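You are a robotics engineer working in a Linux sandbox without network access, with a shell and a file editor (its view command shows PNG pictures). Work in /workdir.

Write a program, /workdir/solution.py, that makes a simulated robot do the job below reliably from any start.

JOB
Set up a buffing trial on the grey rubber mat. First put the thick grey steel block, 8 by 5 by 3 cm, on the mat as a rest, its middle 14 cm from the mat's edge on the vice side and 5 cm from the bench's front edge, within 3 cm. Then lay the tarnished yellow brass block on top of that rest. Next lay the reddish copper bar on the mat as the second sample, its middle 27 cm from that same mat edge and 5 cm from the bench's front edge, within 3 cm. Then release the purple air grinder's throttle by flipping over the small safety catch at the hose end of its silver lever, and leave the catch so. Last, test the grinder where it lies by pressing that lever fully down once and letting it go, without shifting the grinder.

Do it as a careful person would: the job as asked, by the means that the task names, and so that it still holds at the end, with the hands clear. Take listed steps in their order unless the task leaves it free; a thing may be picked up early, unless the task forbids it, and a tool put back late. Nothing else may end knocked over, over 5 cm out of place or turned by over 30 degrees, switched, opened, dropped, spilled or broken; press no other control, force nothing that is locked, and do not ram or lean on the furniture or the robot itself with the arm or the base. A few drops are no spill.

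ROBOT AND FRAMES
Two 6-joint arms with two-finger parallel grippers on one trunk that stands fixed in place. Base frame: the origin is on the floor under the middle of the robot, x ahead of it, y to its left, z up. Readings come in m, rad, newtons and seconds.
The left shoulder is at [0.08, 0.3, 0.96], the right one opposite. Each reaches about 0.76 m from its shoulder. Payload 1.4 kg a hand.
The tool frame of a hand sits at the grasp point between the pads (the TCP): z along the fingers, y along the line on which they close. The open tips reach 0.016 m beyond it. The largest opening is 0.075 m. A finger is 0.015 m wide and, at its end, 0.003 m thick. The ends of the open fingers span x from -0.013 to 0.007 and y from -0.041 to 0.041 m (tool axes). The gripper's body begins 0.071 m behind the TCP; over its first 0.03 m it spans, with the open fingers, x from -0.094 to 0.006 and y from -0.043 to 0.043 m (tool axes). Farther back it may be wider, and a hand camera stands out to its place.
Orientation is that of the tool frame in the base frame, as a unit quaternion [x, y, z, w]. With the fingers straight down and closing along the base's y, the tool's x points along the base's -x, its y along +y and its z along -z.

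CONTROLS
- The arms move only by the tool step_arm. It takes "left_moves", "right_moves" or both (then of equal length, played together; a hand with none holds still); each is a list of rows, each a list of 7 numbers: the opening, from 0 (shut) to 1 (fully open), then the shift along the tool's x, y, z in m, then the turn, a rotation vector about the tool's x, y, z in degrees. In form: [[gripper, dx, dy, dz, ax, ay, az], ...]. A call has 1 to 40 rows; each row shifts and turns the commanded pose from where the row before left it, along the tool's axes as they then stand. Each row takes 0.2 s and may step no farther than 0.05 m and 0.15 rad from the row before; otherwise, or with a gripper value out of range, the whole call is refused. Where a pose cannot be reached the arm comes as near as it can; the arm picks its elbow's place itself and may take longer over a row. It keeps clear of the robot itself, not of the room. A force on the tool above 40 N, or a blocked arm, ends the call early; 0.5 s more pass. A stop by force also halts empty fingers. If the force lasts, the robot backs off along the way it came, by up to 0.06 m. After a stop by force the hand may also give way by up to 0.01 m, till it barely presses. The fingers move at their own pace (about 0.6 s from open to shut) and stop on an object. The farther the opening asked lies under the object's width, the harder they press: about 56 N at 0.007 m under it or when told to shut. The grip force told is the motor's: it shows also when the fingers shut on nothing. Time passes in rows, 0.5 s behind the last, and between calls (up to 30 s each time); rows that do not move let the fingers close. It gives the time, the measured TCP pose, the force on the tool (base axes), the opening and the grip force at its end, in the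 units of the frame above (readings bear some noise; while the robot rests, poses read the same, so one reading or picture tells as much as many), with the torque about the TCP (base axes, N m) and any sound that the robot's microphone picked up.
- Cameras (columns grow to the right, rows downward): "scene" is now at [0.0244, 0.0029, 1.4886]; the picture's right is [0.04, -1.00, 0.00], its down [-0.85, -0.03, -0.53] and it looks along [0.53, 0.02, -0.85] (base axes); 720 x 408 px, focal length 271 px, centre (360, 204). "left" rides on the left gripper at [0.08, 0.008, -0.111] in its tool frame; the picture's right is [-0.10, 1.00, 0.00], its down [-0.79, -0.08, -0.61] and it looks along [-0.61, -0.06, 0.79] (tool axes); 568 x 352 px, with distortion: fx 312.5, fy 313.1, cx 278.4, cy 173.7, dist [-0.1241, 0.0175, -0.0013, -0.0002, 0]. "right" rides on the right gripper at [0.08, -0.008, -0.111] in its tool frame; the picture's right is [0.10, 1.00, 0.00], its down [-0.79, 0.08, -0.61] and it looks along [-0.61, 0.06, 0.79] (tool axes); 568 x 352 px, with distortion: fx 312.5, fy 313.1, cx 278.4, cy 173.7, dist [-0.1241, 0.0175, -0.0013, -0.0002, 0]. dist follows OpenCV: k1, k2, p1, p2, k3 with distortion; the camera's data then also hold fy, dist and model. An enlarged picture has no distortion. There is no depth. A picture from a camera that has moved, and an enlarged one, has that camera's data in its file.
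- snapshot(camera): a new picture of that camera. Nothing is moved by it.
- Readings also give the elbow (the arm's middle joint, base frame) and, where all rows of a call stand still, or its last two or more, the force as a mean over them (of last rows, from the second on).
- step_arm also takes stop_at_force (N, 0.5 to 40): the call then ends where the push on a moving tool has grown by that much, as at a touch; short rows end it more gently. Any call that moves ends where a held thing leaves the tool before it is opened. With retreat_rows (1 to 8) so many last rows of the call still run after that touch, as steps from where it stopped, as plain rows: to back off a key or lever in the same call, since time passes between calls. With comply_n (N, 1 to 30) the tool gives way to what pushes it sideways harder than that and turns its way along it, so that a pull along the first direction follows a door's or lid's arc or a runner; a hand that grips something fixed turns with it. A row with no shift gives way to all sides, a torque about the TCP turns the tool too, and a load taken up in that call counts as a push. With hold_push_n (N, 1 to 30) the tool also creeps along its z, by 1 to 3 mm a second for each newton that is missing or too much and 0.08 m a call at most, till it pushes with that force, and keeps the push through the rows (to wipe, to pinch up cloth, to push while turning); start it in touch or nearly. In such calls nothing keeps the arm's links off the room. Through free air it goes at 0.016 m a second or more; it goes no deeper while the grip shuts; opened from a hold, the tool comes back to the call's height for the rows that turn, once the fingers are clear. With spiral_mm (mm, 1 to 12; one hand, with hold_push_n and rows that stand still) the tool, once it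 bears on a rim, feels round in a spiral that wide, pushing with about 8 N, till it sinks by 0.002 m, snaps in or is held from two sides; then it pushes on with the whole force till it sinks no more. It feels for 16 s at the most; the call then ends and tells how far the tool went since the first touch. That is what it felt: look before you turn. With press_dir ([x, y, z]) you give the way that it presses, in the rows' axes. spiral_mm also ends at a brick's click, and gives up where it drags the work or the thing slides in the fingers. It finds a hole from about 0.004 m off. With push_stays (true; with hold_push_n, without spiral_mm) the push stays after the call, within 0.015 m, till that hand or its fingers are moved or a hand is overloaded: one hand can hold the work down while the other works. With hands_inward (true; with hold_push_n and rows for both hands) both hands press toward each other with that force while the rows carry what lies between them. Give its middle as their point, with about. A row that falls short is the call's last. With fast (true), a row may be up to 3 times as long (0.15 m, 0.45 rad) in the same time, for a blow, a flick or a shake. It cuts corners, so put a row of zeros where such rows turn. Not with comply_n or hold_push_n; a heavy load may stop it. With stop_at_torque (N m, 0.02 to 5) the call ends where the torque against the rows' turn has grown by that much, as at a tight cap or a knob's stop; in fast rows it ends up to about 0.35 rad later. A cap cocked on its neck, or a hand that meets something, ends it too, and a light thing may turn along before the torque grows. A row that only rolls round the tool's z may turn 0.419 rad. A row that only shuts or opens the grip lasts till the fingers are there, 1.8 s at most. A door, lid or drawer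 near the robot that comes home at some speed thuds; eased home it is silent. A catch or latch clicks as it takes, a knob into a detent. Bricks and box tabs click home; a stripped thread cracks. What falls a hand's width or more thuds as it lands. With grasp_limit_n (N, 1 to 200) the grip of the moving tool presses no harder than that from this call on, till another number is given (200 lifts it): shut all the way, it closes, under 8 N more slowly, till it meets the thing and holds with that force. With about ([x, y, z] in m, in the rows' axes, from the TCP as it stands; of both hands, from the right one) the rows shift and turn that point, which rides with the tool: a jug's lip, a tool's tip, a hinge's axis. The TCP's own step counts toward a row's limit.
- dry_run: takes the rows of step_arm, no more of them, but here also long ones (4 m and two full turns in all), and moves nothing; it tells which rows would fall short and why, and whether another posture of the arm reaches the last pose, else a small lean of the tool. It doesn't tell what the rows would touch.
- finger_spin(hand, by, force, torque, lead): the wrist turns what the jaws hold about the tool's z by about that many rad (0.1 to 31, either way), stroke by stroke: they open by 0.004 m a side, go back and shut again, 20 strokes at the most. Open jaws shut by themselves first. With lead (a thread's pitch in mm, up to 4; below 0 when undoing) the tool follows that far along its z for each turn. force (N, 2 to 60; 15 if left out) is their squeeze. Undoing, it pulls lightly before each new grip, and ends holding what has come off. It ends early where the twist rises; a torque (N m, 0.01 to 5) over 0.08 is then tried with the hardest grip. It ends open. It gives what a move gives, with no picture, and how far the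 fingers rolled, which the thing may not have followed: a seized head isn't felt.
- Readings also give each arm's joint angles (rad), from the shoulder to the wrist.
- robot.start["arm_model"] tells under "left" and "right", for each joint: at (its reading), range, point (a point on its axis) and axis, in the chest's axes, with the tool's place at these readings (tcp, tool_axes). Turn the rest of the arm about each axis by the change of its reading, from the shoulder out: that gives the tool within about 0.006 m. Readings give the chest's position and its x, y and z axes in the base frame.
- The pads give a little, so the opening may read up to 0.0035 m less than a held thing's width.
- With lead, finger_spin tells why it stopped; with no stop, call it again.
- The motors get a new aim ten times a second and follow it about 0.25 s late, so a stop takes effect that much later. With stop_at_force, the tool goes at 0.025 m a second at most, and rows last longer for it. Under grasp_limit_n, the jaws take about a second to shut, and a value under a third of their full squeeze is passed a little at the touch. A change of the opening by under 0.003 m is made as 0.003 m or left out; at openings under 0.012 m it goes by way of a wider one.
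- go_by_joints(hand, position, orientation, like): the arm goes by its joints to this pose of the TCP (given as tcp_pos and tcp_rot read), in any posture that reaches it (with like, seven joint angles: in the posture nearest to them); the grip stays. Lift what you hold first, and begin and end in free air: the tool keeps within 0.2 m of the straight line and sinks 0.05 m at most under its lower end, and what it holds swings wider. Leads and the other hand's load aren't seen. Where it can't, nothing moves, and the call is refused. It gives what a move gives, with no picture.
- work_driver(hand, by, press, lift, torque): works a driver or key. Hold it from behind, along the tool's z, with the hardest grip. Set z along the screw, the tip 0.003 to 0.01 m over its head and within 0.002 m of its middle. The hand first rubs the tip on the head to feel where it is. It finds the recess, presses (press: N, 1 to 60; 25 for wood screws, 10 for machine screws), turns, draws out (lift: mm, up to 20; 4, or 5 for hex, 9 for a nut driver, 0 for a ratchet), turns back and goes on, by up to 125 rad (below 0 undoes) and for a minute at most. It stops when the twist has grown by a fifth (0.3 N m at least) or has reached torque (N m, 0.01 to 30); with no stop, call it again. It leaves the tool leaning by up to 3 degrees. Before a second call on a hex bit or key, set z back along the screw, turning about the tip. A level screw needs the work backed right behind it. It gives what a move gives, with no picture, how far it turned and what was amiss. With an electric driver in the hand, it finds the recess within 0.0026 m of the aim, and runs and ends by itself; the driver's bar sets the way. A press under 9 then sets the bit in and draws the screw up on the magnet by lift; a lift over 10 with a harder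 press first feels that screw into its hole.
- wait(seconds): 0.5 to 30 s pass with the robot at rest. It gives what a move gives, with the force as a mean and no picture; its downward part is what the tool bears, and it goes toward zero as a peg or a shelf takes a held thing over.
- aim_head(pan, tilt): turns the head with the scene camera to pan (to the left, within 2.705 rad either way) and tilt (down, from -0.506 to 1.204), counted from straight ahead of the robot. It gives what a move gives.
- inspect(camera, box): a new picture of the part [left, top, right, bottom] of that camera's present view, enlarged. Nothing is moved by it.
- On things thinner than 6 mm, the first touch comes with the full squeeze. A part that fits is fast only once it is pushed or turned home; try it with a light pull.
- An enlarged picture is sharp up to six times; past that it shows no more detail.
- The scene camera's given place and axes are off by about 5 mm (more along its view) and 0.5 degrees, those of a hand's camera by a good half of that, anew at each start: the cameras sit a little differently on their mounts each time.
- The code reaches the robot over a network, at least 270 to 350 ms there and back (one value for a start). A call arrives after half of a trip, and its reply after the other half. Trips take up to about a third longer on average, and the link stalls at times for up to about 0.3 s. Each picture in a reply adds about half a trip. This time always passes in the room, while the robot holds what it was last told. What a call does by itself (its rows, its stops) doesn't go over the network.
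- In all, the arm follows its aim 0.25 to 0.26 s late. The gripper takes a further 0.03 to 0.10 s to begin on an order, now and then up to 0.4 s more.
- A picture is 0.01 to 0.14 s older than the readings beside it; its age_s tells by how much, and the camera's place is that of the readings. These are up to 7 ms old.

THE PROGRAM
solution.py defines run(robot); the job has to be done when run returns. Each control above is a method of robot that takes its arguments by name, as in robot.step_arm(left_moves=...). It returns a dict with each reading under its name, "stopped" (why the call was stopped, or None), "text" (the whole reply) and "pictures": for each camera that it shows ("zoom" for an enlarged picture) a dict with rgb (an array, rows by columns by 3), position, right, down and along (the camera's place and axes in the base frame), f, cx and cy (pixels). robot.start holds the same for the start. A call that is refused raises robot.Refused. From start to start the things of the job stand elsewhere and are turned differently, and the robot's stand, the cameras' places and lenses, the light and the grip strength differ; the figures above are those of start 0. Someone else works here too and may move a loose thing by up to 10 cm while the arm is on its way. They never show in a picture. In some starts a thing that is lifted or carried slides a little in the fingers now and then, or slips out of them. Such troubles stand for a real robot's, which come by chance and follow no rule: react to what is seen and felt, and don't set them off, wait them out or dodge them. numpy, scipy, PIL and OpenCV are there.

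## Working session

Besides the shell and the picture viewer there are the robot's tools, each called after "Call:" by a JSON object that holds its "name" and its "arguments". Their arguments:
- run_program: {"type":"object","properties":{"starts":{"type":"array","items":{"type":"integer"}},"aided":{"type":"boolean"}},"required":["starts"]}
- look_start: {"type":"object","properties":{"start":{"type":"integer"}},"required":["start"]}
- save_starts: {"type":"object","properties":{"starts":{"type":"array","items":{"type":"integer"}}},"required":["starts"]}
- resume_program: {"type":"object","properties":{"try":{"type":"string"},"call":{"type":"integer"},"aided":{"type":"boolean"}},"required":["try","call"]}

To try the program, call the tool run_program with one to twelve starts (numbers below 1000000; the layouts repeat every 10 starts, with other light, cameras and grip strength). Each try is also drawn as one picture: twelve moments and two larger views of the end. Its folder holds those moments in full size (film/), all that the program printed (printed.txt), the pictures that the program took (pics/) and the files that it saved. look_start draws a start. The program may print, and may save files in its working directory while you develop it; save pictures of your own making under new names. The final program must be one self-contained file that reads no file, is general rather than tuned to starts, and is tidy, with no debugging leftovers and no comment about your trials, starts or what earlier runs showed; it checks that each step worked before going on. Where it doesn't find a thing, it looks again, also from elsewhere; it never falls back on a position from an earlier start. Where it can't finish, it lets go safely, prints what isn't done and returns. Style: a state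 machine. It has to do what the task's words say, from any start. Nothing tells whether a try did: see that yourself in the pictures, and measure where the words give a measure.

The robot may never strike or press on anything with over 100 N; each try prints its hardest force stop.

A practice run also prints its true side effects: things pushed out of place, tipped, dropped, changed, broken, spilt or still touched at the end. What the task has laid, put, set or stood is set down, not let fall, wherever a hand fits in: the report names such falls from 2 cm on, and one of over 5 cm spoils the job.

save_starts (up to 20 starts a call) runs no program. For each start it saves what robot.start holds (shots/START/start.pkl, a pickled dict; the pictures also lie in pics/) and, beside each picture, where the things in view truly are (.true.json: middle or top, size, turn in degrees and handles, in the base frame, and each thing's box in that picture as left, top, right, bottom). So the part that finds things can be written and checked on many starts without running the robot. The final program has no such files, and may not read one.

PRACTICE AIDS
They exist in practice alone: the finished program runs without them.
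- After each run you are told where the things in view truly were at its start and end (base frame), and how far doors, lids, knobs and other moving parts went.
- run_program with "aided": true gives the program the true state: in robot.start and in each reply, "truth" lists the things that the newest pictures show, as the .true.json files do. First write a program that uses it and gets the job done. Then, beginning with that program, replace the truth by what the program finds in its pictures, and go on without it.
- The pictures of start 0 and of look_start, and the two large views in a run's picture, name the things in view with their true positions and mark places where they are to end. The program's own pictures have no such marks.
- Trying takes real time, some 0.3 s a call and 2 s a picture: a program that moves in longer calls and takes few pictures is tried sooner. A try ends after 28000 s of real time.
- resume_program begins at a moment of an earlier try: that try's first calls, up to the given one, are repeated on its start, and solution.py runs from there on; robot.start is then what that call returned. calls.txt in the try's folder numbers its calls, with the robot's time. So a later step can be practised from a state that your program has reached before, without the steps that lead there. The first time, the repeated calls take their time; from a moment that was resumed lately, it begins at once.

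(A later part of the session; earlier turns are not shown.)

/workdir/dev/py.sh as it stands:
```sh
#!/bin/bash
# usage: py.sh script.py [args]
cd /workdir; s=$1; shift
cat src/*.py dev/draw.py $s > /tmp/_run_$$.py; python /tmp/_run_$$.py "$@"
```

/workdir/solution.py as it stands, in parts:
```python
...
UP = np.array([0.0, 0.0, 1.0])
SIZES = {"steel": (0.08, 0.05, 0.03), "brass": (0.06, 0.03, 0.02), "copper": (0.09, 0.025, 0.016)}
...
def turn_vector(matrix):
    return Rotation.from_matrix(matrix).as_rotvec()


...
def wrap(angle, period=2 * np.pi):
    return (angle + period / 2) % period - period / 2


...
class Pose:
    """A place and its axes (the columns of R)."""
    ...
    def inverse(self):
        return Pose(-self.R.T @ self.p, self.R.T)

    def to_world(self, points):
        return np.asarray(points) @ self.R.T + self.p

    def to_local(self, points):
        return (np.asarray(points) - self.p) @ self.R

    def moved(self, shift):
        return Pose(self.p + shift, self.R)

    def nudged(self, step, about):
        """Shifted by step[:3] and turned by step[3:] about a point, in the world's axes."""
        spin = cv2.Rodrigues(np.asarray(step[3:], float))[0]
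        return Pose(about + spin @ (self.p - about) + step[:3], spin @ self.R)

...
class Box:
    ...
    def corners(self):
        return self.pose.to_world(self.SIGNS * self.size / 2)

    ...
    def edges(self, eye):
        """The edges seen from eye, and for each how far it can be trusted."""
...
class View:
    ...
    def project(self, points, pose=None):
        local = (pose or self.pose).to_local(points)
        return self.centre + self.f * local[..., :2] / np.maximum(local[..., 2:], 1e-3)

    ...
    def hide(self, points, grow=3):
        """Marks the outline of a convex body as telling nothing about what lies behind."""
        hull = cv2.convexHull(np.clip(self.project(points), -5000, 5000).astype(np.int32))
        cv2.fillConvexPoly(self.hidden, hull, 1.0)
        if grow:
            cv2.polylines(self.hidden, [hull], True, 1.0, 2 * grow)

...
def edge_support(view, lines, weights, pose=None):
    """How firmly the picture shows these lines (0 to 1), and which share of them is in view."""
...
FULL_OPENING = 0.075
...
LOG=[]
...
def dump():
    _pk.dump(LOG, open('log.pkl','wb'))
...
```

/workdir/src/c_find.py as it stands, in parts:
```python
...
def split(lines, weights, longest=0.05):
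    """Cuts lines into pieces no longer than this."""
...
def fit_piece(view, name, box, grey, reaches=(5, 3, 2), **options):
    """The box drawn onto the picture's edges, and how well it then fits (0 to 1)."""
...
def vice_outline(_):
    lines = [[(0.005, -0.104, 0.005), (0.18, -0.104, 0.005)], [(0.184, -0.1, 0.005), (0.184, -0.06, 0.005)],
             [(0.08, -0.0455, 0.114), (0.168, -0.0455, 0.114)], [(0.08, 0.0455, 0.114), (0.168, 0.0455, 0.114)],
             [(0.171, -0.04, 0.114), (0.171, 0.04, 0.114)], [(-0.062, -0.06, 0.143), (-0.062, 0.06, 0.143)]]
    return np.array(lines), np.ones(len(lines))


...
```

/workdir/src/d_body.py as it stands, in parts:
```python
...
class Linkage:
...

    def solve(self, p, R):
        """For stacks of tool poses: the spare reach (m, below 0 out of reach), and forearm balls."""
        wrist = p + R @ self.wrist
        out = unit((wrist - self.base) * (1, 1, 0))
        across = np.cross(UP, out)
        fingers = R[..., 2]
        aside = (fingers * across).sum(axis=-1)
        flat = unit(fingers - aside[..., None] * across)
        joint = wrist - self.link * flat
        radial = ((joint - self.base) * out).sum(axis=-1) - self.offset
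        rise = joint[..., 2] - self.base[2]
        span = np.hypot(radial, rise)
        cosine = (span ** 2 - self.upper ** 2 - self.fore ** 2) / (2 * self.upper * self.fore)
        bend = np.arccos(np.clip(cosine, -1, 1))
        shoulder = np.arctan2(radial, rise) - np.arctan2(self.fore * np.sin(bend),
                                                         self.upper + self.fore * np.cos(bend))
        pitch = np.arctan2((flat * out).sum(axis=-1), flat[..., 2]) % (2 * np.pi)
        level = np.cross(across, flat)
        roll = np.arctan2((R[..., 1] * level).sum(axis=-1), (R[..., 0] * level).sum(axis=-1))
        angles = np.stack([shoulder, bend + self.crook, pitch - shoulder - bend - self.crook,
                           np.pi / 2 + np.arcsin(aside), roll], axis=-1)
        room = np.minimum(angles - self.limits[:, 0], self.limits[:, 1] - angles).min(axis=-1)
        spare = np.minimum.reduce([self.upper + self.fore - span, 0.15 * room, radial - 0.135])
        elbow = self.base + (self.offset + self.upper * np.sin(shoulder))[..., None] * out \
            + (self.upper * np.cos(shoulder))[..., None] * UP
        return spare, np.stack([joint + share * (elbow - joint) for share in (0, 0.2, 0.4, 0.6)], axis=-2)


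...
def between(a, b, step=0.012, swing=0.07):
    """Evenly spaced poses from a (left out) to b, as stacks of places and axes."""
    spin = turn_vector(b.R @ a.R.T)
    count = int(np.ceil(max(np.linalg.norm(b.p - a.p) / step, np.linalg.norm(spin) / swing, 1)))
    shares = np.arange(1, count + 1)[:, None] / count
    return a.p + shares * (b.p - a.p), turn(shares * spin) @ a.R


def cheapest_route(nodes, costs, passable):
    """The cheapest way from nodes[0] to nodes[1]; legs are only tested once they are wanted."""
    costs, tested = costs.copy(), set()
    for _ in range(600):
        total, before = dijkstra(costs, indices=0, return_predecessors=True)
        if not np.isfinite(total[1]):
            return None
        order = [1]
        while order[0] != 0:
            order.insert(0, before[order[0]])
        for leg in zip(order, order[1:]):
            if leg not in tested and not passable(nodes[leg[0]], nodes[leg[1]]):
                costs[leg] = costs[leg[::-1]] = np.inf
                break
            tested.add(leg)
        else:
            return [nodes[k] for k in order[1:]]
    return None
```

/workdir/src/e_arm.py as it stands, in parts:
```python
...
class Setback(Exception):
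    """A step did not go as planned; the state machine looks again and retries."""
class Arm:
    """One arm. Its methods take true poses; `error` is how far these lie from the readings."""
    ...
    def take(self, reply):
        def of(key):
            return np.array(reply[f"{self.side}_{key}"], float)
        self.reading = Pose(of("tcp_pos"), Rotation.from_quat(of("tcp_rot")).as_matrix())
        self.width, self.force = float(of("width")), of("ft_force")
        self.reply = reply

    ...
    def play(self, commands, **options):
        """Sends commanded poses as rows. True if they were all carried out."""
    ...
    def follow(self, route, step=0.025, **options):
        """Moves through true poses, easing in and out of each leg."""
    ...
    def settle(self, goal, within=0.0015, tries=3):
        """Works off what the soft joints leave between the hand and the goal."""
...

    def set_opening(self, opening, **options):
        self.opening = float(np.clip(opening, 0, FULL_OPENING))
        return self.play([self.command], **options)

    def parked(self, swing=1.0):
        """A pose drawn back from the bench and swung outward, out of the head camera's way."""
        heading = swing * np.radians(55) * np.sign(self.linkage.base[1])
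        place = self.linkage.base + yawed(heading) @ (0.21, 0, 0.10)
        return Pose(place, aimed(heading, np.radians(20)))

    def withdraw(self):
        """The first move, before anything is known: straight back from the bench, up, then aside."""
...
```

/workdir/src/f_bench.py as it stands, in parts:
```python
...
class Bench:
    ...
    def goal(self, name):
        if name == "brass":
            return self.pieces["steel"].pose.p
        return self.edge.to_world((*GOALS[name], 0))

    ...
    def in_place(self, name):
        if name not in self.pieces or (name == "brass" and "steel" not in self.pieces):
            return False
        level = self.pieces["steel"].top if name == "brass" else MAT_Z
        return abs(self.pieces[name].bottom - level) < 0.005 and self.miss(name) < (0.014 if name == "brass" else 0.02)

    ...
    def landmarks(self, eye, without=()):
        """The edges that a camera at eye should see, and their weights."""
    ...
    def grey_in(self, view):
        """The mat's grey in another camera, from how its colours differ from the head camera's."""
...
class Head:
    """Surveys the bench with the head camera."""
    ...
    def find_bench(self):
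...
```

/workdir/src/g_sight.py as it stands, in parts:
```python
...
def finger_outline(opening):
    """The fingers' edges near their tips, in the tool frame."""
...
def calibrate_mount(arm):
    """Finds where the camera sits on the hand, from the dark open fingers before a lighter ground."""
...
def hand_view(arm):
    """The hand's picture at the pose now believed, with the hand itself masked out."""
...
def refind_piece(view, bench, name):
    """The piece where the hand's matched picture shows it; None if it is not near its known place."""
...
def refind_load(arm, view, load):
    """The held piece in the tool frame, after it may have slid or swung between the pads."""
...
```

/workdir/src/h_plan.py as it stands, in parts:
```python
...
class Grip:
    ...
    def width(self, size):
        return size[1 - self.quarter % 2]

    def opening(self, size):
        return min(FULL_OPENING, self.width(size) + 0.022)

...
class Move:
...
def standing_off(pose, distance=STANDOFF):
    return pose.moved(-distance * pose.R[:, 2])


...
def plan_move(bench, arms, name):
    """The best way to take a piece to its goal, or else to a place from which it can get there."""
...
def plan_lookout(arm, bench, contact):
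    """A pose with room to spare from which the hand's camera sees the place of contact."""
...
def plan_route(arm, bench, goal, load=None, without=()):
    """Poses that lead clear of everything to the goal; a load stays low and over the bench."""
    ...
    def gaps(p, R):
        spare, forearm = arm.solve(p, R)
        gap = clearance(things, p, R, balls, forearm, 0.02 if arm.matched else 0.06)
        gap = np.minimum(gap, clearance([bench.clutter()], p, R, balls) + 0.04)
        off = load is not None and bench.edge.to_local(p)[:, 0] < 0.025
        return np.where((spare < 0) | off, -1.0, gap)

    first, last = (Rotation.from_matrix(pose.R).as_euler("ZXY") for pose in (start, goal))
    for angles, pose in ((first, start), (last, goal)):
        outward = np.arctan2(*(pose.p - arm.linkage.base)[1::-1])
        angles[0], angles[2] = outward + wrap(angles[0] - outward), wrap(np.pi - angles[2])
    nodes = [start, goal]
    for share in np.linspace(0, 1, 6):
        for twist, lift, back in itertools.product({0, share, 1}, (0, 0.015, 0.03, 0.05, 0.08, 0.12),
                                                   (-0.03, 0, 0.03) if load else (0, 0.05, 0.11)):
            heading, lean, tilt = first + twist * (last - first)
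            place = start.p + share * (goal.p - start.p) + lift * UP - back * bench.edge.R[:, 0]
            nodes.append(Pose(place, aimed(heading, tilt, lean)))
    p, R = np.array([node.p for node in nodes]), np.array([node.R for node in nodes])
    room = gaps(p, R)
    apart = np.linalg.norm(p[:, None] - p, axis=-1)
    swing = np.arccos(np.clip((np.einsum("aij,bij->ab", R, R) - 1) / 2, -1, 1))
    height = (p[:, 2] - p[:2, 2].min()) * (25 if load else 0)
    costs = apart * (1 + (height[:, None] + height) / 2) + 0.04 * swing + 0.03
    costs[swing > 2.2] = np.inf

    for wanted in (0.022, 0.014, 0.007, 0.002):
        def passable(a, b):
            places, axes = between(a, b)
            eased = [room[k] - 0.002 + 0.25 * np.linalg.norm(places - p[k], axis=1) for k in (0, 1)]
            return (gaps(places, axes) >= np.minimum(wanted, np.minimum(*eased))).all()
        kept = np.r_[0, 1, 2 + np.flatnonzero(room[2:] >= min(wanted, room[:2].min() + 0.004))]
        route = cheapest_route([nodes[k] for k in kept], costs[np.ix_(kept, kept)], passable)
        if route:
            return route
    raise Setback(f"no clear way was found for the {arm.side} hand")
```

```bash
cd /workdir; python - <<'EOF'
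s=open('src/h_plan.py').read()
s=s.replace('''    for share in np.linspace(0, 1, 6):
        for twist, lift, back in itertools.product({0, share, 1}, (0, 0.015, 0.03, 0.05, 0.08, 0.12),
                                                   (-0.03, 0, 0.03) if load else (0, 0.05, 0.11)):''','''    distance = np.linalg.norm(goal.p - start.p)
    for share in np.linspace(0, 1, 3 + int(distance / 0.05)):
        twists = {0.0, 0.5, 1.0, share}
        for twist, lift, back in itertools.product(twists, (0, 0.012, 0.025, 0.04, 0.06, 0.085, 0.12),
                                                   (-0.025, 0, 0.025) if load else (-0.05, 0, 0.05, 0.1)):''')
s=s.replace('''    costs = apart * (1 + (height[:, None] + height) / 2) + 0.04 * swing + 0.03
    costs[swing > 2.2] = np.inf
''','''    costs = apart * (1 + (height[:, None] + height) / 2) + 0.04 * swing + 0.002
    costs[apart + 0.04 * swing > 0.08] = np.inf
''')
s=s.replace('''        kept = np.r_[0, 1, 2 + np.flatnonzero(room[2:] >= min(wanted, room[:2].min() + 0.004))]
''','''        kept = np.r_[0, 1, 2 + np.flatnonzero(room[2:] >= np.minimum(wanted + 0.002, eased(p[2:])))]
''')
s=s.replace('''            places, axes = between(a, b)
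            eased = [room[k] - 0.002 + 0.25 * np.linalg.norm(places - p[k], axis=1) for k in (0, 1)]
            return (gaps(places, axes) >= np.minimum(wanted, np.minimum(*eased))).all()
''','''            places, axes = between(a, b)
            return (gaps(places, axes) >= np.minimum(wanted, eased(places) - 0.002)).all()
''')
s=s.replace('''    for wanted in (0.022, 0.014, 0.007, 0.002):
''','''    def eased(places):
        """Near the two ends, no more room is asked for than these have."""
        return (room[:2] + 0.25 * np.linalg.norm(places[:, None] - p[:2], axis=-1)).min(axis=1)

    for wanted in (0.02, 0.013, 0.007, 0.002):
''')
open('src/h_plan.py','w').write(s)
s=open('src/d_body.py').read()
s=s[:s.index('def cheapest_route')]+'''def cheapest_route(nodes, costs, passable):
    """The cheapest way from nodes[0] to nodes[1], straightened; legs are tested once they are wanted."""
    costs, tested = costs.copy(), set()
    for _ in range(120):
        total, before = dijkstra(costs, indices=0, return_predecessors=True)
        if not np.isfinite(total[1]):
            return None
        order = [1]
        while order[0] != 0:
            order.insert(0, before[order[0]])
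        legs = set(zip(order, order[1:]))
        blocked = {(a, b) for a, b in legs - tested if not passable(nodes[a], nodes[b])}
        tested |= legs - blocked
        for a, b in blocked:
            costs[a, b] = np.inf
        if not blocked:
            ahead, route = [nodes[k] for k in order], []
            while len(ahead) > 1:
                reach = next(k for k in range(len(ahead) - 1, 0, -1) if k == 1 or passable(ahead[0], ahead[k]))
                ahead = ahead[reach:]
                route.append(ahead[0])
            return route
    return None

'''
open('src/d_body.py','w').write(s)
EOF
dev/py.sh /tmp/x.py
```

```text
layout 0
   steel left q 0 tilt 22 lean 6 head -55 -75 to [  50. -140.   23.] cost 2.0 0.9 legs 5 1 maxh 34 2.1
   brass left q 2 tilt 29 lean 6 head -59 -75 to [  50. -140.   48.] cost 3.2 0.0 legs 5 3 maxh 95 2.4
   copper left q 0 tilt 40 lean 0 head 0 -68 to [  50. -270.   16.] cost 2.6 0.3 legs 3 3 maxh 94 1.8
layout 1
   steel left q 0 tilt 45 lean 0 head -40 -83 to [  50. -140.   23.] cost 0.2 0.3 legs 3 1 maxh 38 1.5
   brass left q 0 tilt 35 lean -12 head 45 -53 to [  50. -140.   48.] cost 5.2 1.2 legs 3 3 maxh 64 2.3
   copper left q 0 tilt 53 lean 6 head 0 -68 to [  50. -270.   16.] cost 4.8 3.7 legs 4 4 maxh 92 1.9
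layout 2
   steel left q 2 tilt 40 lean 0 head 7 -83 to [  50. -140.   23.] cost 0.1 0.1 legs 3 1 maxh 38 1.6
   brass left q 2 tilt 45 lean -6 head 0 -83 to [  50. -140.   48.] cost 4.5 0.2 legs 3 3 maxh 75 2.6
   copper left q 0 tilt 49 lean 0 head 0 -68 to [  50. -270.   16.] cost 0.4 0.9 legs 4 4 maxh 96 1.7
layout 3
   steel left q 0 tilt 45 lean 0 head 34 -83 to [  50. -140.   23.] cost 0.2 0.3 legs 3 1 maxh 38 1.8
   brass left q 3 tilt 35 lean 6 head -54 -23 to [  50. -140.   48.] cost 5.9 2.5 legs 4 3 maxh 64 2.3
   copper left q 0 tilt 35 lean 0 head 0 45 to [60. 60.  8.] cost 8.1 0.0 legs 3 2 maxh 39 2.7
   copper right q 0 tilt 45 lean 0 head 45 67 to [  50. -270.   16.] cost 0.2 0.2 legs 3 5 maxh 95 1.8
layout 4
   steel right q 0 tilt 49 lean -6 head 96 83 to [  50. -140.   23.] cost 2.5 0.4 legs 3 1 maxh 34 1.9
   brass left q 0 tilt 35 lean 0 head -33 -90 to [  50. -140.   48.] cost 0.0 0.1 legs 3 4 maxh 68 2.6
   copper left q 0 tilt 40 lean 6 head 0 -68 to [  50. -270.   16.] cost 5.7 0.3 legs 4 4 maxh 91 2.0
layout 5
   steel right q 2 tilt 49 lean 0 head 38 83 to [  50. -140.   23.] cost 0.6 0.4 legs 3 1 maxh 38 1.7
   brass left q 0 tilt 49 lean 0 head -25 -52 to [  50. -140.   48.] cost 1.2 2.4 legs 4 2 maxh 68 3.3
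   copper left q 0 tilt 45 lean 12 head 0 30 to [60. 60.  8.] cost 12.8 0.2 legs 5 2 maxh 36 2.5
   copper right q 0 tilt 45 lean 0 head 30 67 to [  50. -270.   16.] cost 0.3 0.2 legs 3 3 maxh 96 2.0
layout 6
   steel right q 2 tilt 49 lean -12 head 95 83 to [  50. -140.   23.] cost 7.6 0.4 legs 3 1 maxh 31 3.0
   brass left q 0 tilt 49 lean 0 head -8 -83 to [  50. -140.   48.] cost 0.4 0.4 legs 3 3 maxh 68 2.2
   copper left q 0 tilt 53 lean 6 head 0 -68 to [  50. -270.   16.] cost 5.5 3.5 legs 5 3 maxh 92 1.5
layout 7
   steel left q 0 tilt 29 lean 0 head -15 -83 to [  50. -140.   23.] cost 0.0 0.0 legs 4 1 maxh 38 1.8
   brass left q 2 tilt 22 lean 6 head -82 -60 to [  50. -140.   48.] cost 2.8 1.6 legs 3 3 maxh 70 2.9
   copper left q 0 tilt 40 lean 0 head 0 -68 to [  50. -270.   16.] cost 7.3 0.8 legs 4 2 maxh 94 1.8
layout 8
   steel left q 2 tilt 35 lean -6 head 80 -75 to [  50. -140.   23.] cost 3.5 0.0 legs 2 1 maxh 34 1.6
   brass left q 1 tilt 40 lean 6 head -26 8 to [  50. -140.   48.] cost 2.8 1.2 legs 3 3 maxh 64 2.5
   copper left q 0 tilt 45 lean 0 head 0 -60 to [  50. -270.   16.] cost 0.2 1.2 legs 4 3 maxh 97 1.9
layout 9
   steel right q 0 tilt 49 lean 0 head 71 83 to [  50. -140.   23.] cost 0.6 0.4 legs 3 1 maxh 38 1.8
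   brass left q 0 tilt 45 lean -6 head -15 -75 to [  50. -140.   48.] cost 2.6 0.2 legs 4 3 maxh 80 2.3
   copper left q 0 tilt 29 lean 0 head 0 45 to [60. 60.  8.] cost 5.4 0.2 legs 3 2 maxh 40 2.6
   copper right q 0 tilt 45 lean 0 head 45 67 to [  50. -270.   16.] cost 0.2 0.2 legs 3 5 maxh 96 1.8
```

```bash
cd /workdir; cat > src/j_job.py <<'EOF'

# ---------------------------------------------------------------- the job

class Job:
    """The state machine: each state is a method that returns the next state, or None at the end."""

    SETBACKS = 16

    def __init__(self, robot):
        self.head = Head(robot)
        self.arms = [Arm(robot, side) for side in ("left", "right")]
        self.bench = None
        self.move = None
        self.load = None
        self.arm = None

    def run(self):
        state, setbacks = self.begin, 0
        while state:
            try:
                state = state()
            except Setback as setback:
                print(f"{state.__name__}: {setback}")
                setbacks += 1
                state = self.recover if setbacks <= 0 else None

    # -- states

    def begin(self):
        for arm in self.arms:
            arm.withdraw()
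            arm.set_opening(FULL_OPENING)
            calibrate_mount(arm)
        self.bench = self.head.find_bench()
        return self.survey

    def survey(self):
        self.head.survey(self.bench)
        for name in SIZES:
            if not self.bench.in_place(name):
                if name not in self.bench.pieces:
                    raise Setback(f"the {name} is not to be seen")
                self.move = plan_move(self.bench, self.arms, name)
                self.arm = self.move.grip.arm
                return self.reach
        return None

    def reach(self):
        move, arm = self.move, self.arm
        arm.set_opening(move.grip.opening(move.source.size))
        self.travel(plan_lookout(arm, self.bench, self.pick_pose()))
        self.sight_piece(move.name)
        self.travel(standing_off(self.pick_pose()))
        self.sight_piece(move.name)
        return self.grip

    def grip(self):
        move, arm, contact = self.move, self.arm, self.pick_pose()
        arm.approach(contact)
        box = self.bench.pieces[move.name]
        level = move.grip.pose(self.bench, box)
        arm.set_opening(0.0)
        self.load = Box(level.inverse() @ box.pose, box.size)
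        self.check_hold()
        raised = level.moved(0.028 * UP)
        arm.follow([raised], 0.008)
        arm.settle(raised, 0.004)
        self.check_hold()
        return self.carry

    def carry(self):
        move, arm = self.move, self.arm
        over = self.put_pose().moved(0.028 * UP)
        self.travel(standing_off(over, 0.04))
        self.check_hold()
        view = hand_view(arm)
        self.load = refind_load(arm, view, self.load)
        view.hide(arm.pose.to_world(self.load.corners()), 6)
        if not match_hand(arm, view, self.bench, move.target.pose.p, (move.name,)):
            raise Setback("the hand's picture does not match the bench")
        return self.lay

    def lay(self):
        move, arm, contact = self.move, self.arm, self.put_pose()
        over = contact.moved(0.02 * UP)
        arm.follow([over], 0.012)
        arm.settle(over, 0.002)
        self.check_hold()
        arm.lower(0.035)
        self.load = None
        self.bench.pieces[move.name] = move.target
        arm.set_opening(move.grip.opening(move.source.size))
        arm.follow([standing_off(arm.pose).moved(0.01 * UP)], 0.012)
        return self.clear

    def clear(self):
        self.travel(self.arm.parked())
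        self.arm.matched = False
        return self.survey

    def recover(self):
        return None

    # -- shared by the states

    def pick_pose(self):
        return self.move.grip.pose(self.bench, self.bench.pieces[self.move.name], self.move.lean)

    def put_pose(self):
        move = self.move
        pose = move.grip.pose(self.bench, move.target)
        held = Box(pose @ self.load.pose, self.load.size)
        shift = move.target.pose.p - held.pose.p
        shift[2] = move.target.bottom - held.corners()[:, 2].min()
        return pose.moved(shift)

    def travel(self, goal):
        without = (self.move.name,) if self.load else ()
        route = plan_route(self.arm, self.bench, goal, self.load, without)
        if not self.arm.follow(route, 0.018 if self.load else 0.03):
            raise Setback(f"the {self.arm.side} arm was stopped on its way")

    def sight_piece(self, name):
        known, view = self.bench.pieces[name], hand_view(self.arm)
        if not match_hand(self.arm, view, self.bench, known.pose.p):
            raise Setback("the hand's picture does not match the bench")
        found = refind_piece(view, self.bench, name)
        if not found or np.linalg.norm(found.pose.p - known.pose.p) > 0.012:
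            raise Setback(f"the {name} is no longer where it was")
        self.bench.pieces[name] = found

    def check_hold(self):
        if abs(self.arm.width + 0.001 - self.move.grip.width(self.load.size)) > 0.006:
            self.load = None
            raise Setback(f"the {self.move.name} is not in the hand")


def run(robot):
    Job(robot).run()
EOF
python - <<'EOF'
s=open('src/e_arm.py').read()
s=s.replace('''    def set_opening(''','''    def approach(self, contact):
        """Goes in along the fingers, slowly over the last stretch."""
        for goal in (contact.moved(-0.035 * contact.R[:, 2]), contact.moved(-0.008 * contact.R[:, 2]), contact):
            step = np.r_[goal.p - self.pose.p, turn_vector(goal.R @ self.pose.R.T)]
            places, axes = between(self.command, self.command.nudged(step, self.command.p), 0.005, 0.04)
            if not self.play([Pose(*pose) for pose in zip(places, axes)], stop_at_force=25):
                raise Setback(f"the {self.side} hand met something")
        self.settle(contact, 0.0015, 2)

    def lower(self, depth):
        """Goes down step by step."""
        for _ in range(7):
            self.shift(-depth / 7 * UP, 0.003)

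    def set_opening(''')
open('src/e_arm.py','w').write(s)
EOF
cat > dev/dbg.py <<'EOF'


# ======== development harness ========
import pickle as _pk, sys as _sys, time as _time, traceback as _tb
from PIL import Image as _Im
np.set_printoptions(precision=1, suppress=True, linewidth=250)
_F=open('log.txt','w'); LOG=[]; _N=[0]; _T={}
def say(*a): print(*a,file=_F,flush=True)
def keep(tag, r):
    LOG.append((tag, r)); return r
def _draw(view, lines, pose=None, col=(0,255,0), im=None):
    if im is None:
        im=view.rgb.copy(); m=view.hidden>0.5; im[m]=(im[m]*0.7+np.array([0,0,60])).astype(np.uint8)
    if len(lines):
      for e in view.project(np.array(lines),pose):
        if np.abs(e).max()<1e4: cv2.line(im,tuple((e[0]*16).astype(int)),tuple((e[1]*16).astype(int)),col,1,cv2.LINE_AA,4)
    return im
def _save(im,tag,flip=True):
    _N[0]+=1; _Im.fromarray(im[::-1,::-1] if flip else im).save(f'd{_N[0]:02d}_{tag}.png'); return f'd{_N[0]:02d}'
def _wrap(owner,name,after):
    g=globals(); f=g[name] if owner is None else getattr(owner,name)
    def w(*a,**k):
        t=_time.time(); r=f(*a,**k); after(r,_time.time()-t,*a,**k); return r
    w.__name__=name
    if owner is None: g[name]=w
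    else: setattr(owner,name,w)
def _play(r,t,arm,cmds,**k):
    fr=_sys._getframe(2); names=[]
    while fr and len(names)<2:
        if fr.f_code.co_name not in('w','<lambda>'): names.append(fr.f_code.co_name)
        fr=fr.f_back
    rp=arm.reply
    txt=[l for l in rp['text'].split('\n') if not l.startswith(('left_','right_','clock','chest','head','left joints','right joints','pictures','stopped'))]
    tr=''
    for x in rp.get('truth') or []:
        if x['name']==_T.get('watch') and 'centre' in x: tr=f"T{np.array(x['centre'])*1000}"
    say(f" t{rp['clock']:5.1f} {arm.side[0]} {'<'.join(names)[:22]} n{len(cmds)} p{arm.pose.p*1000} lag{(arm.reading.p-cmds[-1].p)*1000}{np.degrees(turn_vector(arm.reading.R@cmds[-1].R.T))} F{arm.force} w{arm.width*1000:.1f}",rp['stopped'] or '', *txt,tr)
_wrap(Arm,'play',_play)
import copy as _cp
_mh=match_hand
def match_hand(arm,view,bench,focus,without=(),**k):
    keep('match',dict(rgb=view.rgb,f=view.f,centre=view.centre,pose=(view.pose.p,view.pose.R),hidden=view.hidden>0.5,reading=(arm.reading.p,arm.reading.R),error=arm.error,matched=arm.matched,focus=focus,without=without,bench=_flat(bench),side=arm.side,mount=arm.mount,width=arm.width))
    before=view.pose; t=_time.time(); r=_mh(arm,view,bench,focus,without,**k)
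    L,w=bench.landmarks(view.pose.p,without); ok=(view.pose.to_local(L)[...,2]>0.04).all(axis=1); L,w=L[ok],w[ok]
    n=_save(_draw(view,L,im=_draw(view,L,before,(255,0,0))),'match')
    say(f"MATCH {n} {r} firm {edge_support(view,L,w)[0]:.2f} err {arm.error[:3]*1000}{np.degrees(arm.error[3:])} {_time.time()-t:.1f}s"); return r
def _flat(b):
    P=lambda q:None if q is None else (q.p,q.R)
    return dict(mat=P(b.mat),edge=P(b.edge),vice=P(b.vice),grinder=P(b.grinder),grey=b.grey,pieces={n:(P(x.pose),x.size) for n,x in b.pieces.items()})
def _refind(r,t,view,bench,name):
    k=bench.pieces[name]
    say('REFIND',name,None if r is None else ((r.pose.p-k.pose.p)*1000,round(np.degrees(r.pose.yaw-k.pose.yaw),1),round(fit_piece(view,name,r,bench.grey_in(view),(2,2))[1],2)))
_wrap(None,'refind_piece',_refind)
def _load(r,t,arm,view,load):
    cam=arm.pose.inverse()@view.pose
    n=_save(_draw(view,r.edges(cam.p)[0],cam,im=_draw(view,load.edges(cam.p)[0],cam,(255,0,0))),'load')
    say('LOAD',n,(arm.pose.R@(r.pose.p-load.pose.p))*1000,np.degrees(turn_vector(r.pose.R@load.pose.R.T)),round(edge_support(view,*r.edges(cam.p),cam)[0],2))
_wrap(None,'refind_load',_load)
_hp=hand_picture
def hand_picture(arm,*a,**k):
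    r=_hp(arm,*a,**k); _T['pic']=r; return r
def _mount(r,t,arm):
    v,cam=_T['pic']; n=_save(_draw(v,finger_outline(arm.width),cam.moved(arm.mount)),'mount'); say('MOUNT',n,arm.side,r,arm.mount*1000)
_wrap(None,'calibrate_mount',_mount)
def _survey(r,t,head,b):
    v=b.overview; L=b.landmarks(v.pose.p)[0]; n=_save(_draw(v,np.concatenate([L,b.vice.to_world(vice_outline(None)[0])])),'survey',False)
    say('SURVEY',n,f'{t:.0f}s','edge',b.edge.p*1000,round(np.degrees(b.edge.yaw),1),'vice',b.edge.to_local(b.vice.p)*1000,'grinder',b.grinder and (b.edge.to_local(b.grinder.p)*1000,round(np.degrees(b.grinder.yaw),1)),*[f"{k}{b.edge.to_local(x.pose.p)*1000}{np.degrees(wrap(x.pose.yaw,np.pi)):.0f}" for k,x in b.pieces.items()])
_wrap(Head,'survey',_survey)
def _plan(m,t,b,arms,name,*a):
    _T['watch']={'steel':'rough steel block','brass':'tarnished brass block','copper':'tarnished copper bar'}[name]
    say('PLAN',name,m.grip.arm.side,'q',m.grip.quarter,'tilt',round(np.degrees(m.grip.tilt)),'lean',round(np.degrees(m.lean)),'to',b.edge.to_local(m.target.pose.p)*1000,round(np.degrees(m.target.pose.yaw)),f'{t:.0f}s')
_wrap(None,'plan_move',_plan)
_print=print
def print(*a,**k):
    _print(*a,**k)
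    if 'file' not in k: _print('PRINT',*a,file=_F,flush=True)
_run=run
def run(robot):
    try: globals().get('experiment',_run)(robot)
    except Exception: say(_tb.format_exc()); _print('EXCEPTION',_tb.format_exc()[-300:])
    finally: _pk.dump(LOG, open('log.pkl','wb'))
EOF
cat > dev/build.sh <<'EOF'
#!/bin/bash
cd /workdir; cat src/*.py dev/dbg.py "$@" > solution.py; python -m py_compile solution.py && rm -rf __pycache__
EOF
cat > dev/pics.py <<'EOF'
import sys,glob
from PIL import Image, ImageDraw
run=sorted(glob.glob('/workdir/runs/*'+sys.argv[1]))[-1]; cols=int(sys.argv[2])
ims=[]
for k in sys.argv[3:]:
    for f in sorted(glob.glob(f'{run}/d{int(k):02d}_*.png' if k.isdigit() else f'{run}/{k}')):
        i=Image.open(f).convert('RGB'); ImageDraw.Draw(i).text((4,4),f.split('/')[-1],fill=(255,255,0)); ims.append(i)
w=min(i.width for i in ims); ims=[i.resize((w,i.height*w//i.width),Image.LANCZOS) if i.width!=w else i for i in ims]; h=max(i.height for i in ims)
M=Image.new('RGB',(w*cols,h*((len(ims)+cols-1)//cols)))
for k,i in enumerate(ims): M.paste(i,((k%cols)*w,(k//cols)*h))
M.save('/tmp/a.png')
EOF
chmod +x dev/build.sh; dev/build.sh
```

```text
(no output)
```

Call:
{"name": "run_program", "arguments": {"starts": [2], "aided": true}}

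```text
start 2: the program ran to its end; ended at 59 s after 32 calls; force stops 0; side effects: sawn block is still touched; picture: runs/007_start2/film.png
truly, at the start (base frame, m): rough steel block middle [0.511, 0.207, 0.895], turned -173.0 degrees; rubber bench mat top [0.525, -0.16, 0.888], turned -90.0 degrees; tarnished brass block middle [0.606, 0.208, 0.89], turned -180.0 degrees; tarnished copper bar middle [0.568, 0.281, 0.888], turned 0.0 degrees; throttle lever middle [0.601, 0.001, 0.942], turned to -0.0 degrees (shut 0.0, open 10.0); vice jaw middle [0.418, 0.438, 0.955], slid to -0.0004 (shut -0.036, open 0.07); vice handle middle [0.324, 0.438, 0.933], turned to -39.4 degrees (shut 0.0, open 360.0); vice tommy bar middle [0.321, 0.48, 0.882], slid to -0.0 (shut 0.0, open 0.132); air hose coupler middle [0.58, -0.097, 0.908], turned -12.0 degrees; fine buffing disc middle [0.635, 0.157, 0.909], turned -12.0 degrees; grinder spindle middle [0.631, 0.136, 0.909], turned to 0.0 degrees (shut 0.0, open 360.0); rubber bench mat middle [0.681, -0.244, 0.884], turned -91.0 degrees; coupler locking sleeve middle [0.584, -0.076, 0.908], slid to -0.0 (shut 0.0, open 0.005); lamp power switch middle [0.429, 0.0, 0.767], turned to 14.0 degrees (shut -14.0, open 14.0); air die grinder middle [0.602, 0.007, 0.912], turned -12.0 degrees; stainless rag can middle [0.75, 0.34, 0.971], turned -90.0 degrees
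truly, at the end (base frame, m): rough steel block middle [0.499, 0.209, 0.898], turned -173.0 degrees; rubber bench mat top [0.525, -0.16, 0.888], turned -90.0 degrees; tarnished brass block middle [0.606, 0.208, 0.89], turned -180.0 degrees; tarnished copper bar middle [0.568, 0.281, 0.888], turned 0.0 degrees; throttle safety catch middle [0.593, -0.037, 0.948], turned to -0.0 degrees (shut 0.0, open 65.0); throttle lever middle [0.601, 0.001, 0.942], turned to -0.0 degrees (shut 0.0, open 10.0); fine buffing disc middle [0.635, 0.157, 0.909], turned -12.0 degrees; grinder spindle middle [0.631, 0.136, 0.909], turned to 0.0 degrees (shut 0.0, open 360.0); air die grinder middle [0.602, 0.007, 0.912], turned -12.0 degrees; steel bushing middle [0.725, 0.138, 0.888], turned -90.0 degrees; vice jaw middle [0.418, 0.438, 0.955], slid to -0.0004 (shut -0.036, open 0.07); lamp power switch middle [0.429, 0.0, 0.767], turned to 14.0 degrees (shut -14.0, open 14.0); drilled steel strap middle [0.771, 0.183, 0.881], turned -129.0 degrees; stainless rag can middle [0.75, 0.34, 0.971], turned -90.0 degrees; steel offcut middle [0.79, 0.242, 0.882], turned -120.0 degrees; coupler locking sleeve middle [0.584, -0.076, 0.908], slid to -0.0 (shut 0.0, open 0.005)
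truly, parts that move: throttle lever turns from 0 (shut) to 10 (open) degrees: -0 at the start, -0 to -0 on the way, -0 at the end; vice jaw slides from -36 (shut) to 70 (open) mm: -0.4 at the start, -0.4 to -0.4 on the way, -0.4 at the end; vice handle turns from 0 (shut) to 360 (open) degrees: -39.4 at the start, -39.4 to -39.4 on the way, -39.4 at the end; vice tommy bar slides from 0 (shut) to 132 (open) mm: -0 at the start, -0 to -0 on the way, -0 at the end; grinder spindle turns from 0 (shut) to 360 (open) degrees: 0 at the start, 0 to 0 on the way, 0 at the end; coupler locking sleeve slides from 0 (shut) to 5 (open) mm: -0 at the start, -0 to -0 on the way, -0 at the end; lamp power switch turns from -14 (shut) to 14 (open) degrees: 14 at the start, 14 to 14 on the way, 14 at the end; throttle safety catch turns from 0 (shut) to 65 (open) degrees: -0 at the start, -0 to -0 on the way, -0 at the end
grip: the left hand met something
```

```bash
cd /workdir; cat runs/007_start2/log.txt; python dev/pics.py 007_start2 3 1 2 3 4 5 film/11*
```

```text
 t  1.1 l set_opening<withdraw n1 p[397.5 302.4 885.6] lag[ 0.   0.3 -0.1][0. 0. 0.] F[-1.4 -0.4 -0.3] w30.5  
 t  6.8 l follow<withdraw n24 p[ 179.6  470.4 1057.7] lag[-0.8 -1.4 -2.2][-0.2  0.4  0. ] F[ 0.  -2.9 -3.1] w30.5  
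 t  8.2 l set_opening<begin n1 p[ 180.   470.1 1057.8] lag[-0.4 -1.7 -2.1][-0.3  0.4 -0.2] F[-0.1 -0.9 -1.7] w75.0  
MOUNT d01 left True [-4.2 -2.4  3.8]
 t 10.2 r set_opening<withdraw n1 p[ 398.  -301.1  884.5] lag[ 0.1 -0.6  0.1][ 0.   0.  -0.1] F[ 2.3  0.5 -0.2] w29.7  
 t 15.9 r follow<withdraw n24 p[ 180.  -470.9 1059.1] lag[-0.4  1.3 -0.8][0.2 0.4 0.1] F[ 0.   1.9 -3.1] w29.7  
 t 17.1 r set_opening<begin n1 p[ 179.4 -471.3 1059.3] lag[-1.   0.9 -0.6][0.2 0.4 0.1] F[-0.7  0.3 -0.7] w75.0  
MOUNT d02 right True [-1.5  1.5 -3.3]
SURVEY d03 21s edge [447.7 117.5 880. ] 0.1 vice [  0.6 315.5  -0. ] grinder (array([153. , -91.9,  29. ]), np.float64(71.7)) steel[59.9 89.8 15. ]7 brass[150.   89.9  10. ]-0 copper[116.2 162.3   8. ]-0
PLAN steel left q 0 tilt 40 lean 0 to [  50. -140.   23.] -82 1s
 t 35.4 l set_opening<reach n1 p[ 180.   470.9 1058.6] lag[-0.4 -0.9 -1.3][-0.2  0.2 -0.1] F[ 0.5 -1.1 -1.1] w72.0  T[511. 207. 895.]
 t 41.2 l follow<travel n22 p[444.6 202.3 971.2] lag[ 0.8  2.4 -1.6][0.4 0.7 0.7] F[ 4.1 -1.8  1.5] w72.0  T[511. 207. 895.]
MATCH d04 True firm 0.96 err [-3.9  3.2 -4. ][-1.9  0.2 -0.6] 1.3s
REFIND steel (array([-0.2, -0.2, -0. ]), np.float64(-0.5), np.float64(0.91))
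 t 44.6 l follow<travel n3 p[464.2 202.2 941.9] lag[-4.9 -0.8 -0.2][-0.2  0.5 -0.4] F[-3.7  1.4 -1.2] w72.0  T[511. 207. 895.]
MATCH d05 True firm 0.95 err [-5.4  1.1 -2.5][-1.8  0.5 -1.2] 0.2s
REFIND steel (array([0. , 0.2, 0. ]), np.float64(0.1), np.float64(0.91))
 t 47.5 l approach<grip n7 p[486.3 204.2 923.1] lag[-3.7 -1.4 -0.1][-0.1  0.6 -0.2] F[-4.8  1.1 -0.9] w72.0  T[511. 207. 895.]
 t 49.5 l approach<grip n6 p[501.8 208.1 903. ] lag[-4.3 -0.   0.5][0.3 0.4 0.3] F[-7.3  1.5 -0.2] w72.0  T[511. 207. 895.]
 t 50.8 l approach<grip n2 p[510.2 206.4 898.7] lag[-1.6 -1.   3. ][ 0.2 -0.2  0.2] F[-6.   0.7 -1.5] w72.0  T[511. 207. 895.]
 t 51.8 l settle<approach n1 p[510.1 206.4 898. ] lag[ 0.5 -1.7  4.3][ 0.2 -0.6  0.2] F[-2.   0.5  1.6] w72.0  T[511. 207. 895.]
 t 53.0 l settle<approach n1 p[509.1 206.6 897. ] lag[ 1.6 -2.2  4.8][ 0.1 -0.8  0.2] F[-1.6 -0.1  0.2] w72.0  T[511. 207. 895.]
 t 54.7 l set_opening<grip n1 p[508.4 207.4 896. ] lag[ 0.9 -1.4  3.8][ 0.2 -0.5  0.3] F[-0.5 -0.5  0.7] w50.0  T[511. 207. 895.]
 t 56.5 l follow<grip n5 p[497.3 208.9 900.5] lag[-10.2   1.6 -23.7][0.8 3.9 0.1] F[-3.4  1.7 -8.1] w50.0  T[499. 209. 898.]
 t 57.5 l settle<grip n1 p[497.3 209.4 901.3] lag[-18.3   3.3 -34.9][1.4 6.7 0.1] F[ 0.8 -0.3 -9.3] w50.0  T[499. 209. 898.]
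 t 58.6 l settle<grip n1 p[497.6 209.1 901.5] lag[-26.1   4.7 -46.7][2.  9.3 0. ] F[ 1.9 -0.4 -8.4] w50.0  T[499. 209. 898.]
PRINT grip: the left hand met something
```

View /tmp/a.png

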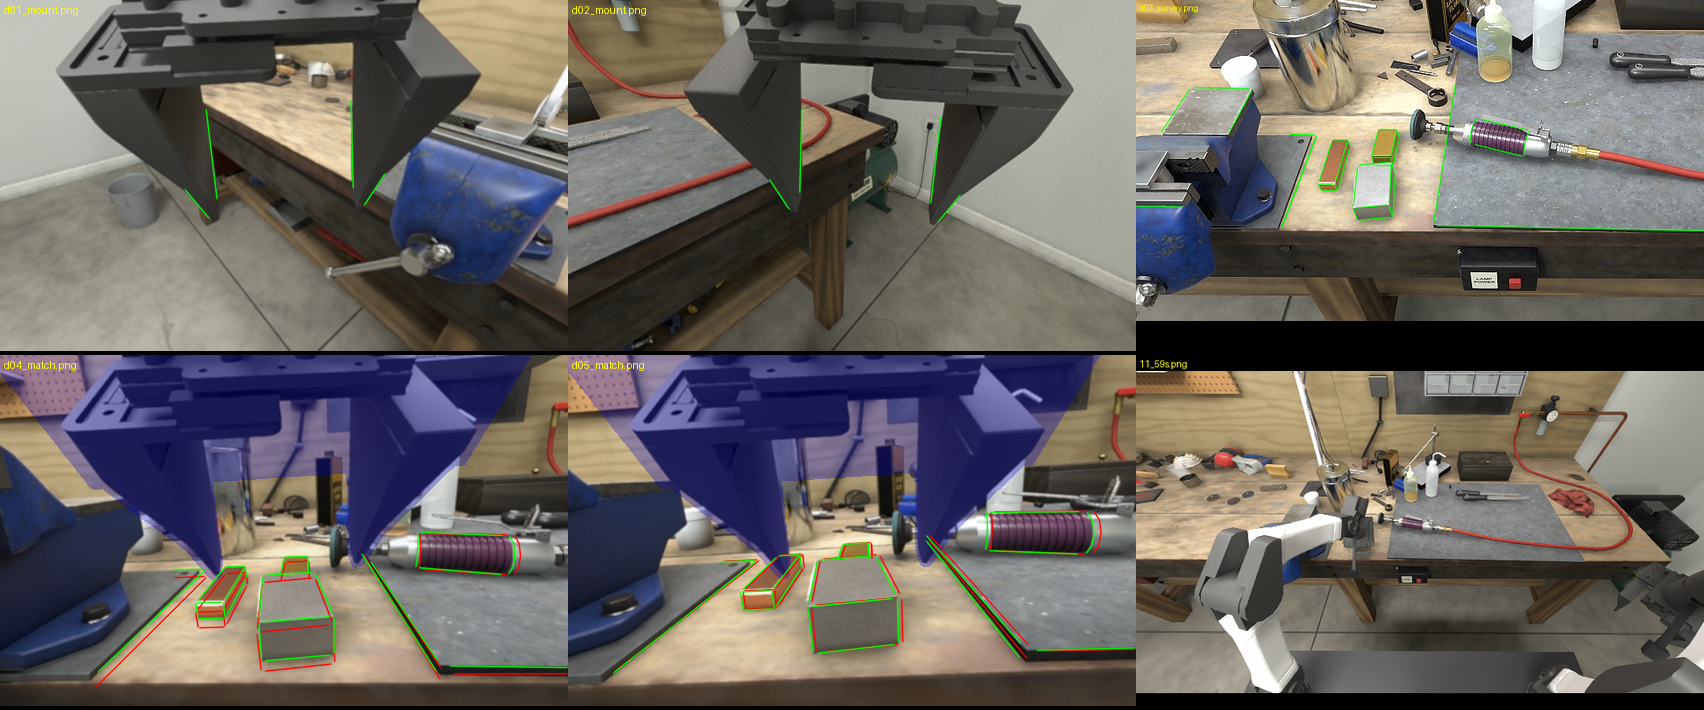

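```bash
cd /workdir; python - <<'EOF'
s=open('src/d_body.py').read()
s=s.replace('''    def solve(self, p, R):
        """For stacks of tool poses: the spare reach (m, below 0 out of reach), and forearm balls."""
''','''    def posture(self, p, R):
        """For stacks of tool poses: the spare reach (m, below 0 out of reach), then the angles,
        places and axes of the joints from the shoulder to the roll."""
''')
s=s.replace('''        elbow = self.base + (self.offset + self.upper * np.sin(shoulder))[..., None] * out \\
            + (self.upper * np.cos(shoulder))[..., None] * UP
        return spare, np.stack([joint + share * (elbow - joint) for share in (0, 0.2, 0.4, 0.6)], axis=-2)
''','''        root = self.base + self.offset * out
        elbow = root + self.upper * (np.sin(shoulder)[..., None] * out + np.cos(shoulder)[..., None] * UP)
        return spare, angles, (root, elbow, joint, wrist, wrist), (across, across, across, level, fingers)

    def solve(self, p, R):
        """The spare reach, and the middles of balls that cover the forearm."""
        spare, _, (_, elbow, joint, _, _), _ = self.posture(p, R)
        return spare, np.stack([joint + share * (elbow - joint) for share in (0, 0.2, 0.4, 0.6)], axis=-2)
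''')
open('src/d_body.py','w').write(s)
EOF
cat > /tmp/exp.py <<'EOF'
def joints(arm,tag):
    c=arm.linkage.posture(arm.command.p,arm.command.R); r=arm.linkage.posture(arm.reading.p,arm.reading.R)
    tau=[float(a@np.cross(arm.reading.p-o,-9.2*UP)) for o,a in zip(r[2],r[3])]
    say('   J',tag,'dq',np.degrees(r[1]-c[1]),'tau*10',np.array(tau)*10,'M*10',np.array(arm.reply[arm.side+'_ft_torque'])*10)
def free_play(arm,cmds):
    rows, last = [], arm.command
    for command in cmds:
        step = last.inverse() @ command
        rows.append([arm.opening / FULL_OPENING, *step.p.tolist(), *np.degrees(turn_vector(step.R)).tolist()]); last=command
    arm.take(arm.robot.step_arm(**{arm.side+'_moves':rows})); arm.command=last
    _play(None,0,arm,cmds)
def experiment(robot):
    job=Job(robot); job.begin(); job.survey(); job.reach()
    arm=job.arm; arm.approach(job.pick_pose()); arm.set_opening(0); joints(arm,'shut')
    def go(d,yaw=0,n=4):
        free_play(arm,[arm.command.nudged(np.r_[np.array(d)*k/n,0,0,yaw*k/n],arm.command.p) for k in range(1,n+1)]); joints(arm,'')
    for k in range(7): go(0.015*UP)
    go([0,0,0]); go([0,-0.1,0],0,8); go([0,-0.06,0],-0.5,8); go([0,-0.06,0],-0.5,8); go([0,0,0],-0.4,8)
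    for k in range(7): go(-0.015*UP)
    arm.set_opening(0.075)
EOF
dev/build.sh /tmp/exp.py
```

```text
(no output)
```

Call:
{"name": "run_program", "arguments": {"starts": [2], "aided": true}}

```text
start 2: the program ran to its end; ended at 85 s after 47 calls; force stops 0; side effects: none; picture: runs/008_start2/film.png
truly, at the start (base frame, m): rough steel block middle [0.511, 0.207, 0.895], turned -173.0 degrees; rubber bench mat top [0.525, -0.16, 0.888], turned -90.0 degrees; tarnished brass block middle [0.606, 0.208, 0.89], turned -180.0 degrees; tarnished copper bar middle [0.568, 0.281, 0.888], turned 0.0 degrees; throttle lever middle [0.601, 0.001, 0.942], turned to -0.0 degrees (shut 0.0, open 10.0); vice jaw middle [0.418, 0.438, 0.955], slid to -0.0004 (shut -0.036, open 0.07); vice handle middle [0.324, 0.438, 0.933], turned to -39.4 degrees (shut 0.0, open 360.0); vice tommy bar middle [0.321, 0.48, 0.882], slid to -0.0 (shut 0.0, open 0.132); air hose coupler middle [0.58, -0.097, 0.908], turned -12.0 degrees; fine buffing disc middle [0.635, 0.157, 0.909], turned -12.0 degrees; grinder spindle middle [0.631, 0.136, 0.909], turned to 0.0 degrees (shut 0.0, open 360.0); rubber bench mat middle [0.681, -0.244, 0.884], turned -91.0 degrees; coupler locking sleeve middle [0.584, -0.076, 0.908], slid to -0.0 (shut 0.0, open 0.005); lamp power switch middle [0.429, 0.0, 0.767], turned to 14.0 degrees (shut -14.0, open 14.0); air die grinder middle [0.602, 0.007, 0.912], turned -12.0 degrees; stainless rag can middle [0.75, 0.34, 0.971], turned -90.0 degrees
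truly, at the end (base frame, m): rough steel block middle [0.504, 0.003, 0.903], turned 108.0 degrees; rubber bench mat top [0.525, -0.16, 0.888], turned -90.0 degrees; tarnished brass block middle [0.606, 0.208, 0.89], turned -180.0 degrees; tarnished copper bar middle [0.568, 0.281, 0.888], turned 0.0 degrees; throttle safety catch middle [0.593, -0.037, 0.948], turned to -0.0 degrees (shut 0.0, open 65.0); throttle lever middle [0.601, 0.001, 0.942], turned to -0.0 degrees (shut 0.0, open 10.0); air die grinder middle [0.602, 0.007, 0.912], turned -12.0 degrees; coupler locking sleeve middle [0.584, -0.076, 0.908], slid to -0.0 (shut 0.0, open 0.005); air hose coupler middle [0.58, -0.097, 0.908], turned -12.0 degrees; lamp power switch middle [0.429, 0.0, 0.767], turned to 14.0 degrees (shut -14.0, open 14.0); grinder spindle middle [0.631, 0.136, 0.909], turned to 0.0 degrees (shut 0.0, open 360.0); fine buffing disc middle [0.635, 0.157, 0.909], turned -12.0 degrees; cutting oil bottle middle [0.793, 0.038, 0.953], turned -90.0 degrees; rubber bench mat middle [0.681, -0.245, 0.884], turned -91.0 degrees; oil bottle nozzle cap middle [0.793, 0.038, 1.03], turned -90.0 degrees; drilled steel strap middle [0.771, 0.183, 0.881], turned -129.0 degrees
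truly, parts that move: throttle lever turns from 0 (shut) to 10 (open) degrees: -0 at the start, -0 to -0 on the way, -0 at the end; vice jaw slides from -36 (shut) to 70 (open) mm: -0.4 at the start, -0.4 to -0.4 on the way, -0.4 at the end; vice handle turns from 0 (shut) to 360 (open) degrees: -39.4 at the start, -39.4 to -39.4 on the way, -39.4 at the end; vice tommy bar slides from 0 (shut) to 132 (open) mm: -0 at the start, -0 to -0 on the way, -0 at the end; grinder spindle turns from 0 (shut) to 360 (open) degrees: 0 at the start, 0 to 0 on the way, 0 at the end; coupler locking sleeve slides from 0 (shut) to 5 (open) mm: -0 at the start, -0 to -0 on the way, -0 at the end; lamp power switch turns from -14 (shut) to 14 (open) degrees: 14 at the start, 14 to 14 on the way, 14 at the end; throttle safety catch turns from 0 (shut) to 65 (open) degrees: -0 at the start, -0 to -0 on the way, -0 at the end
```

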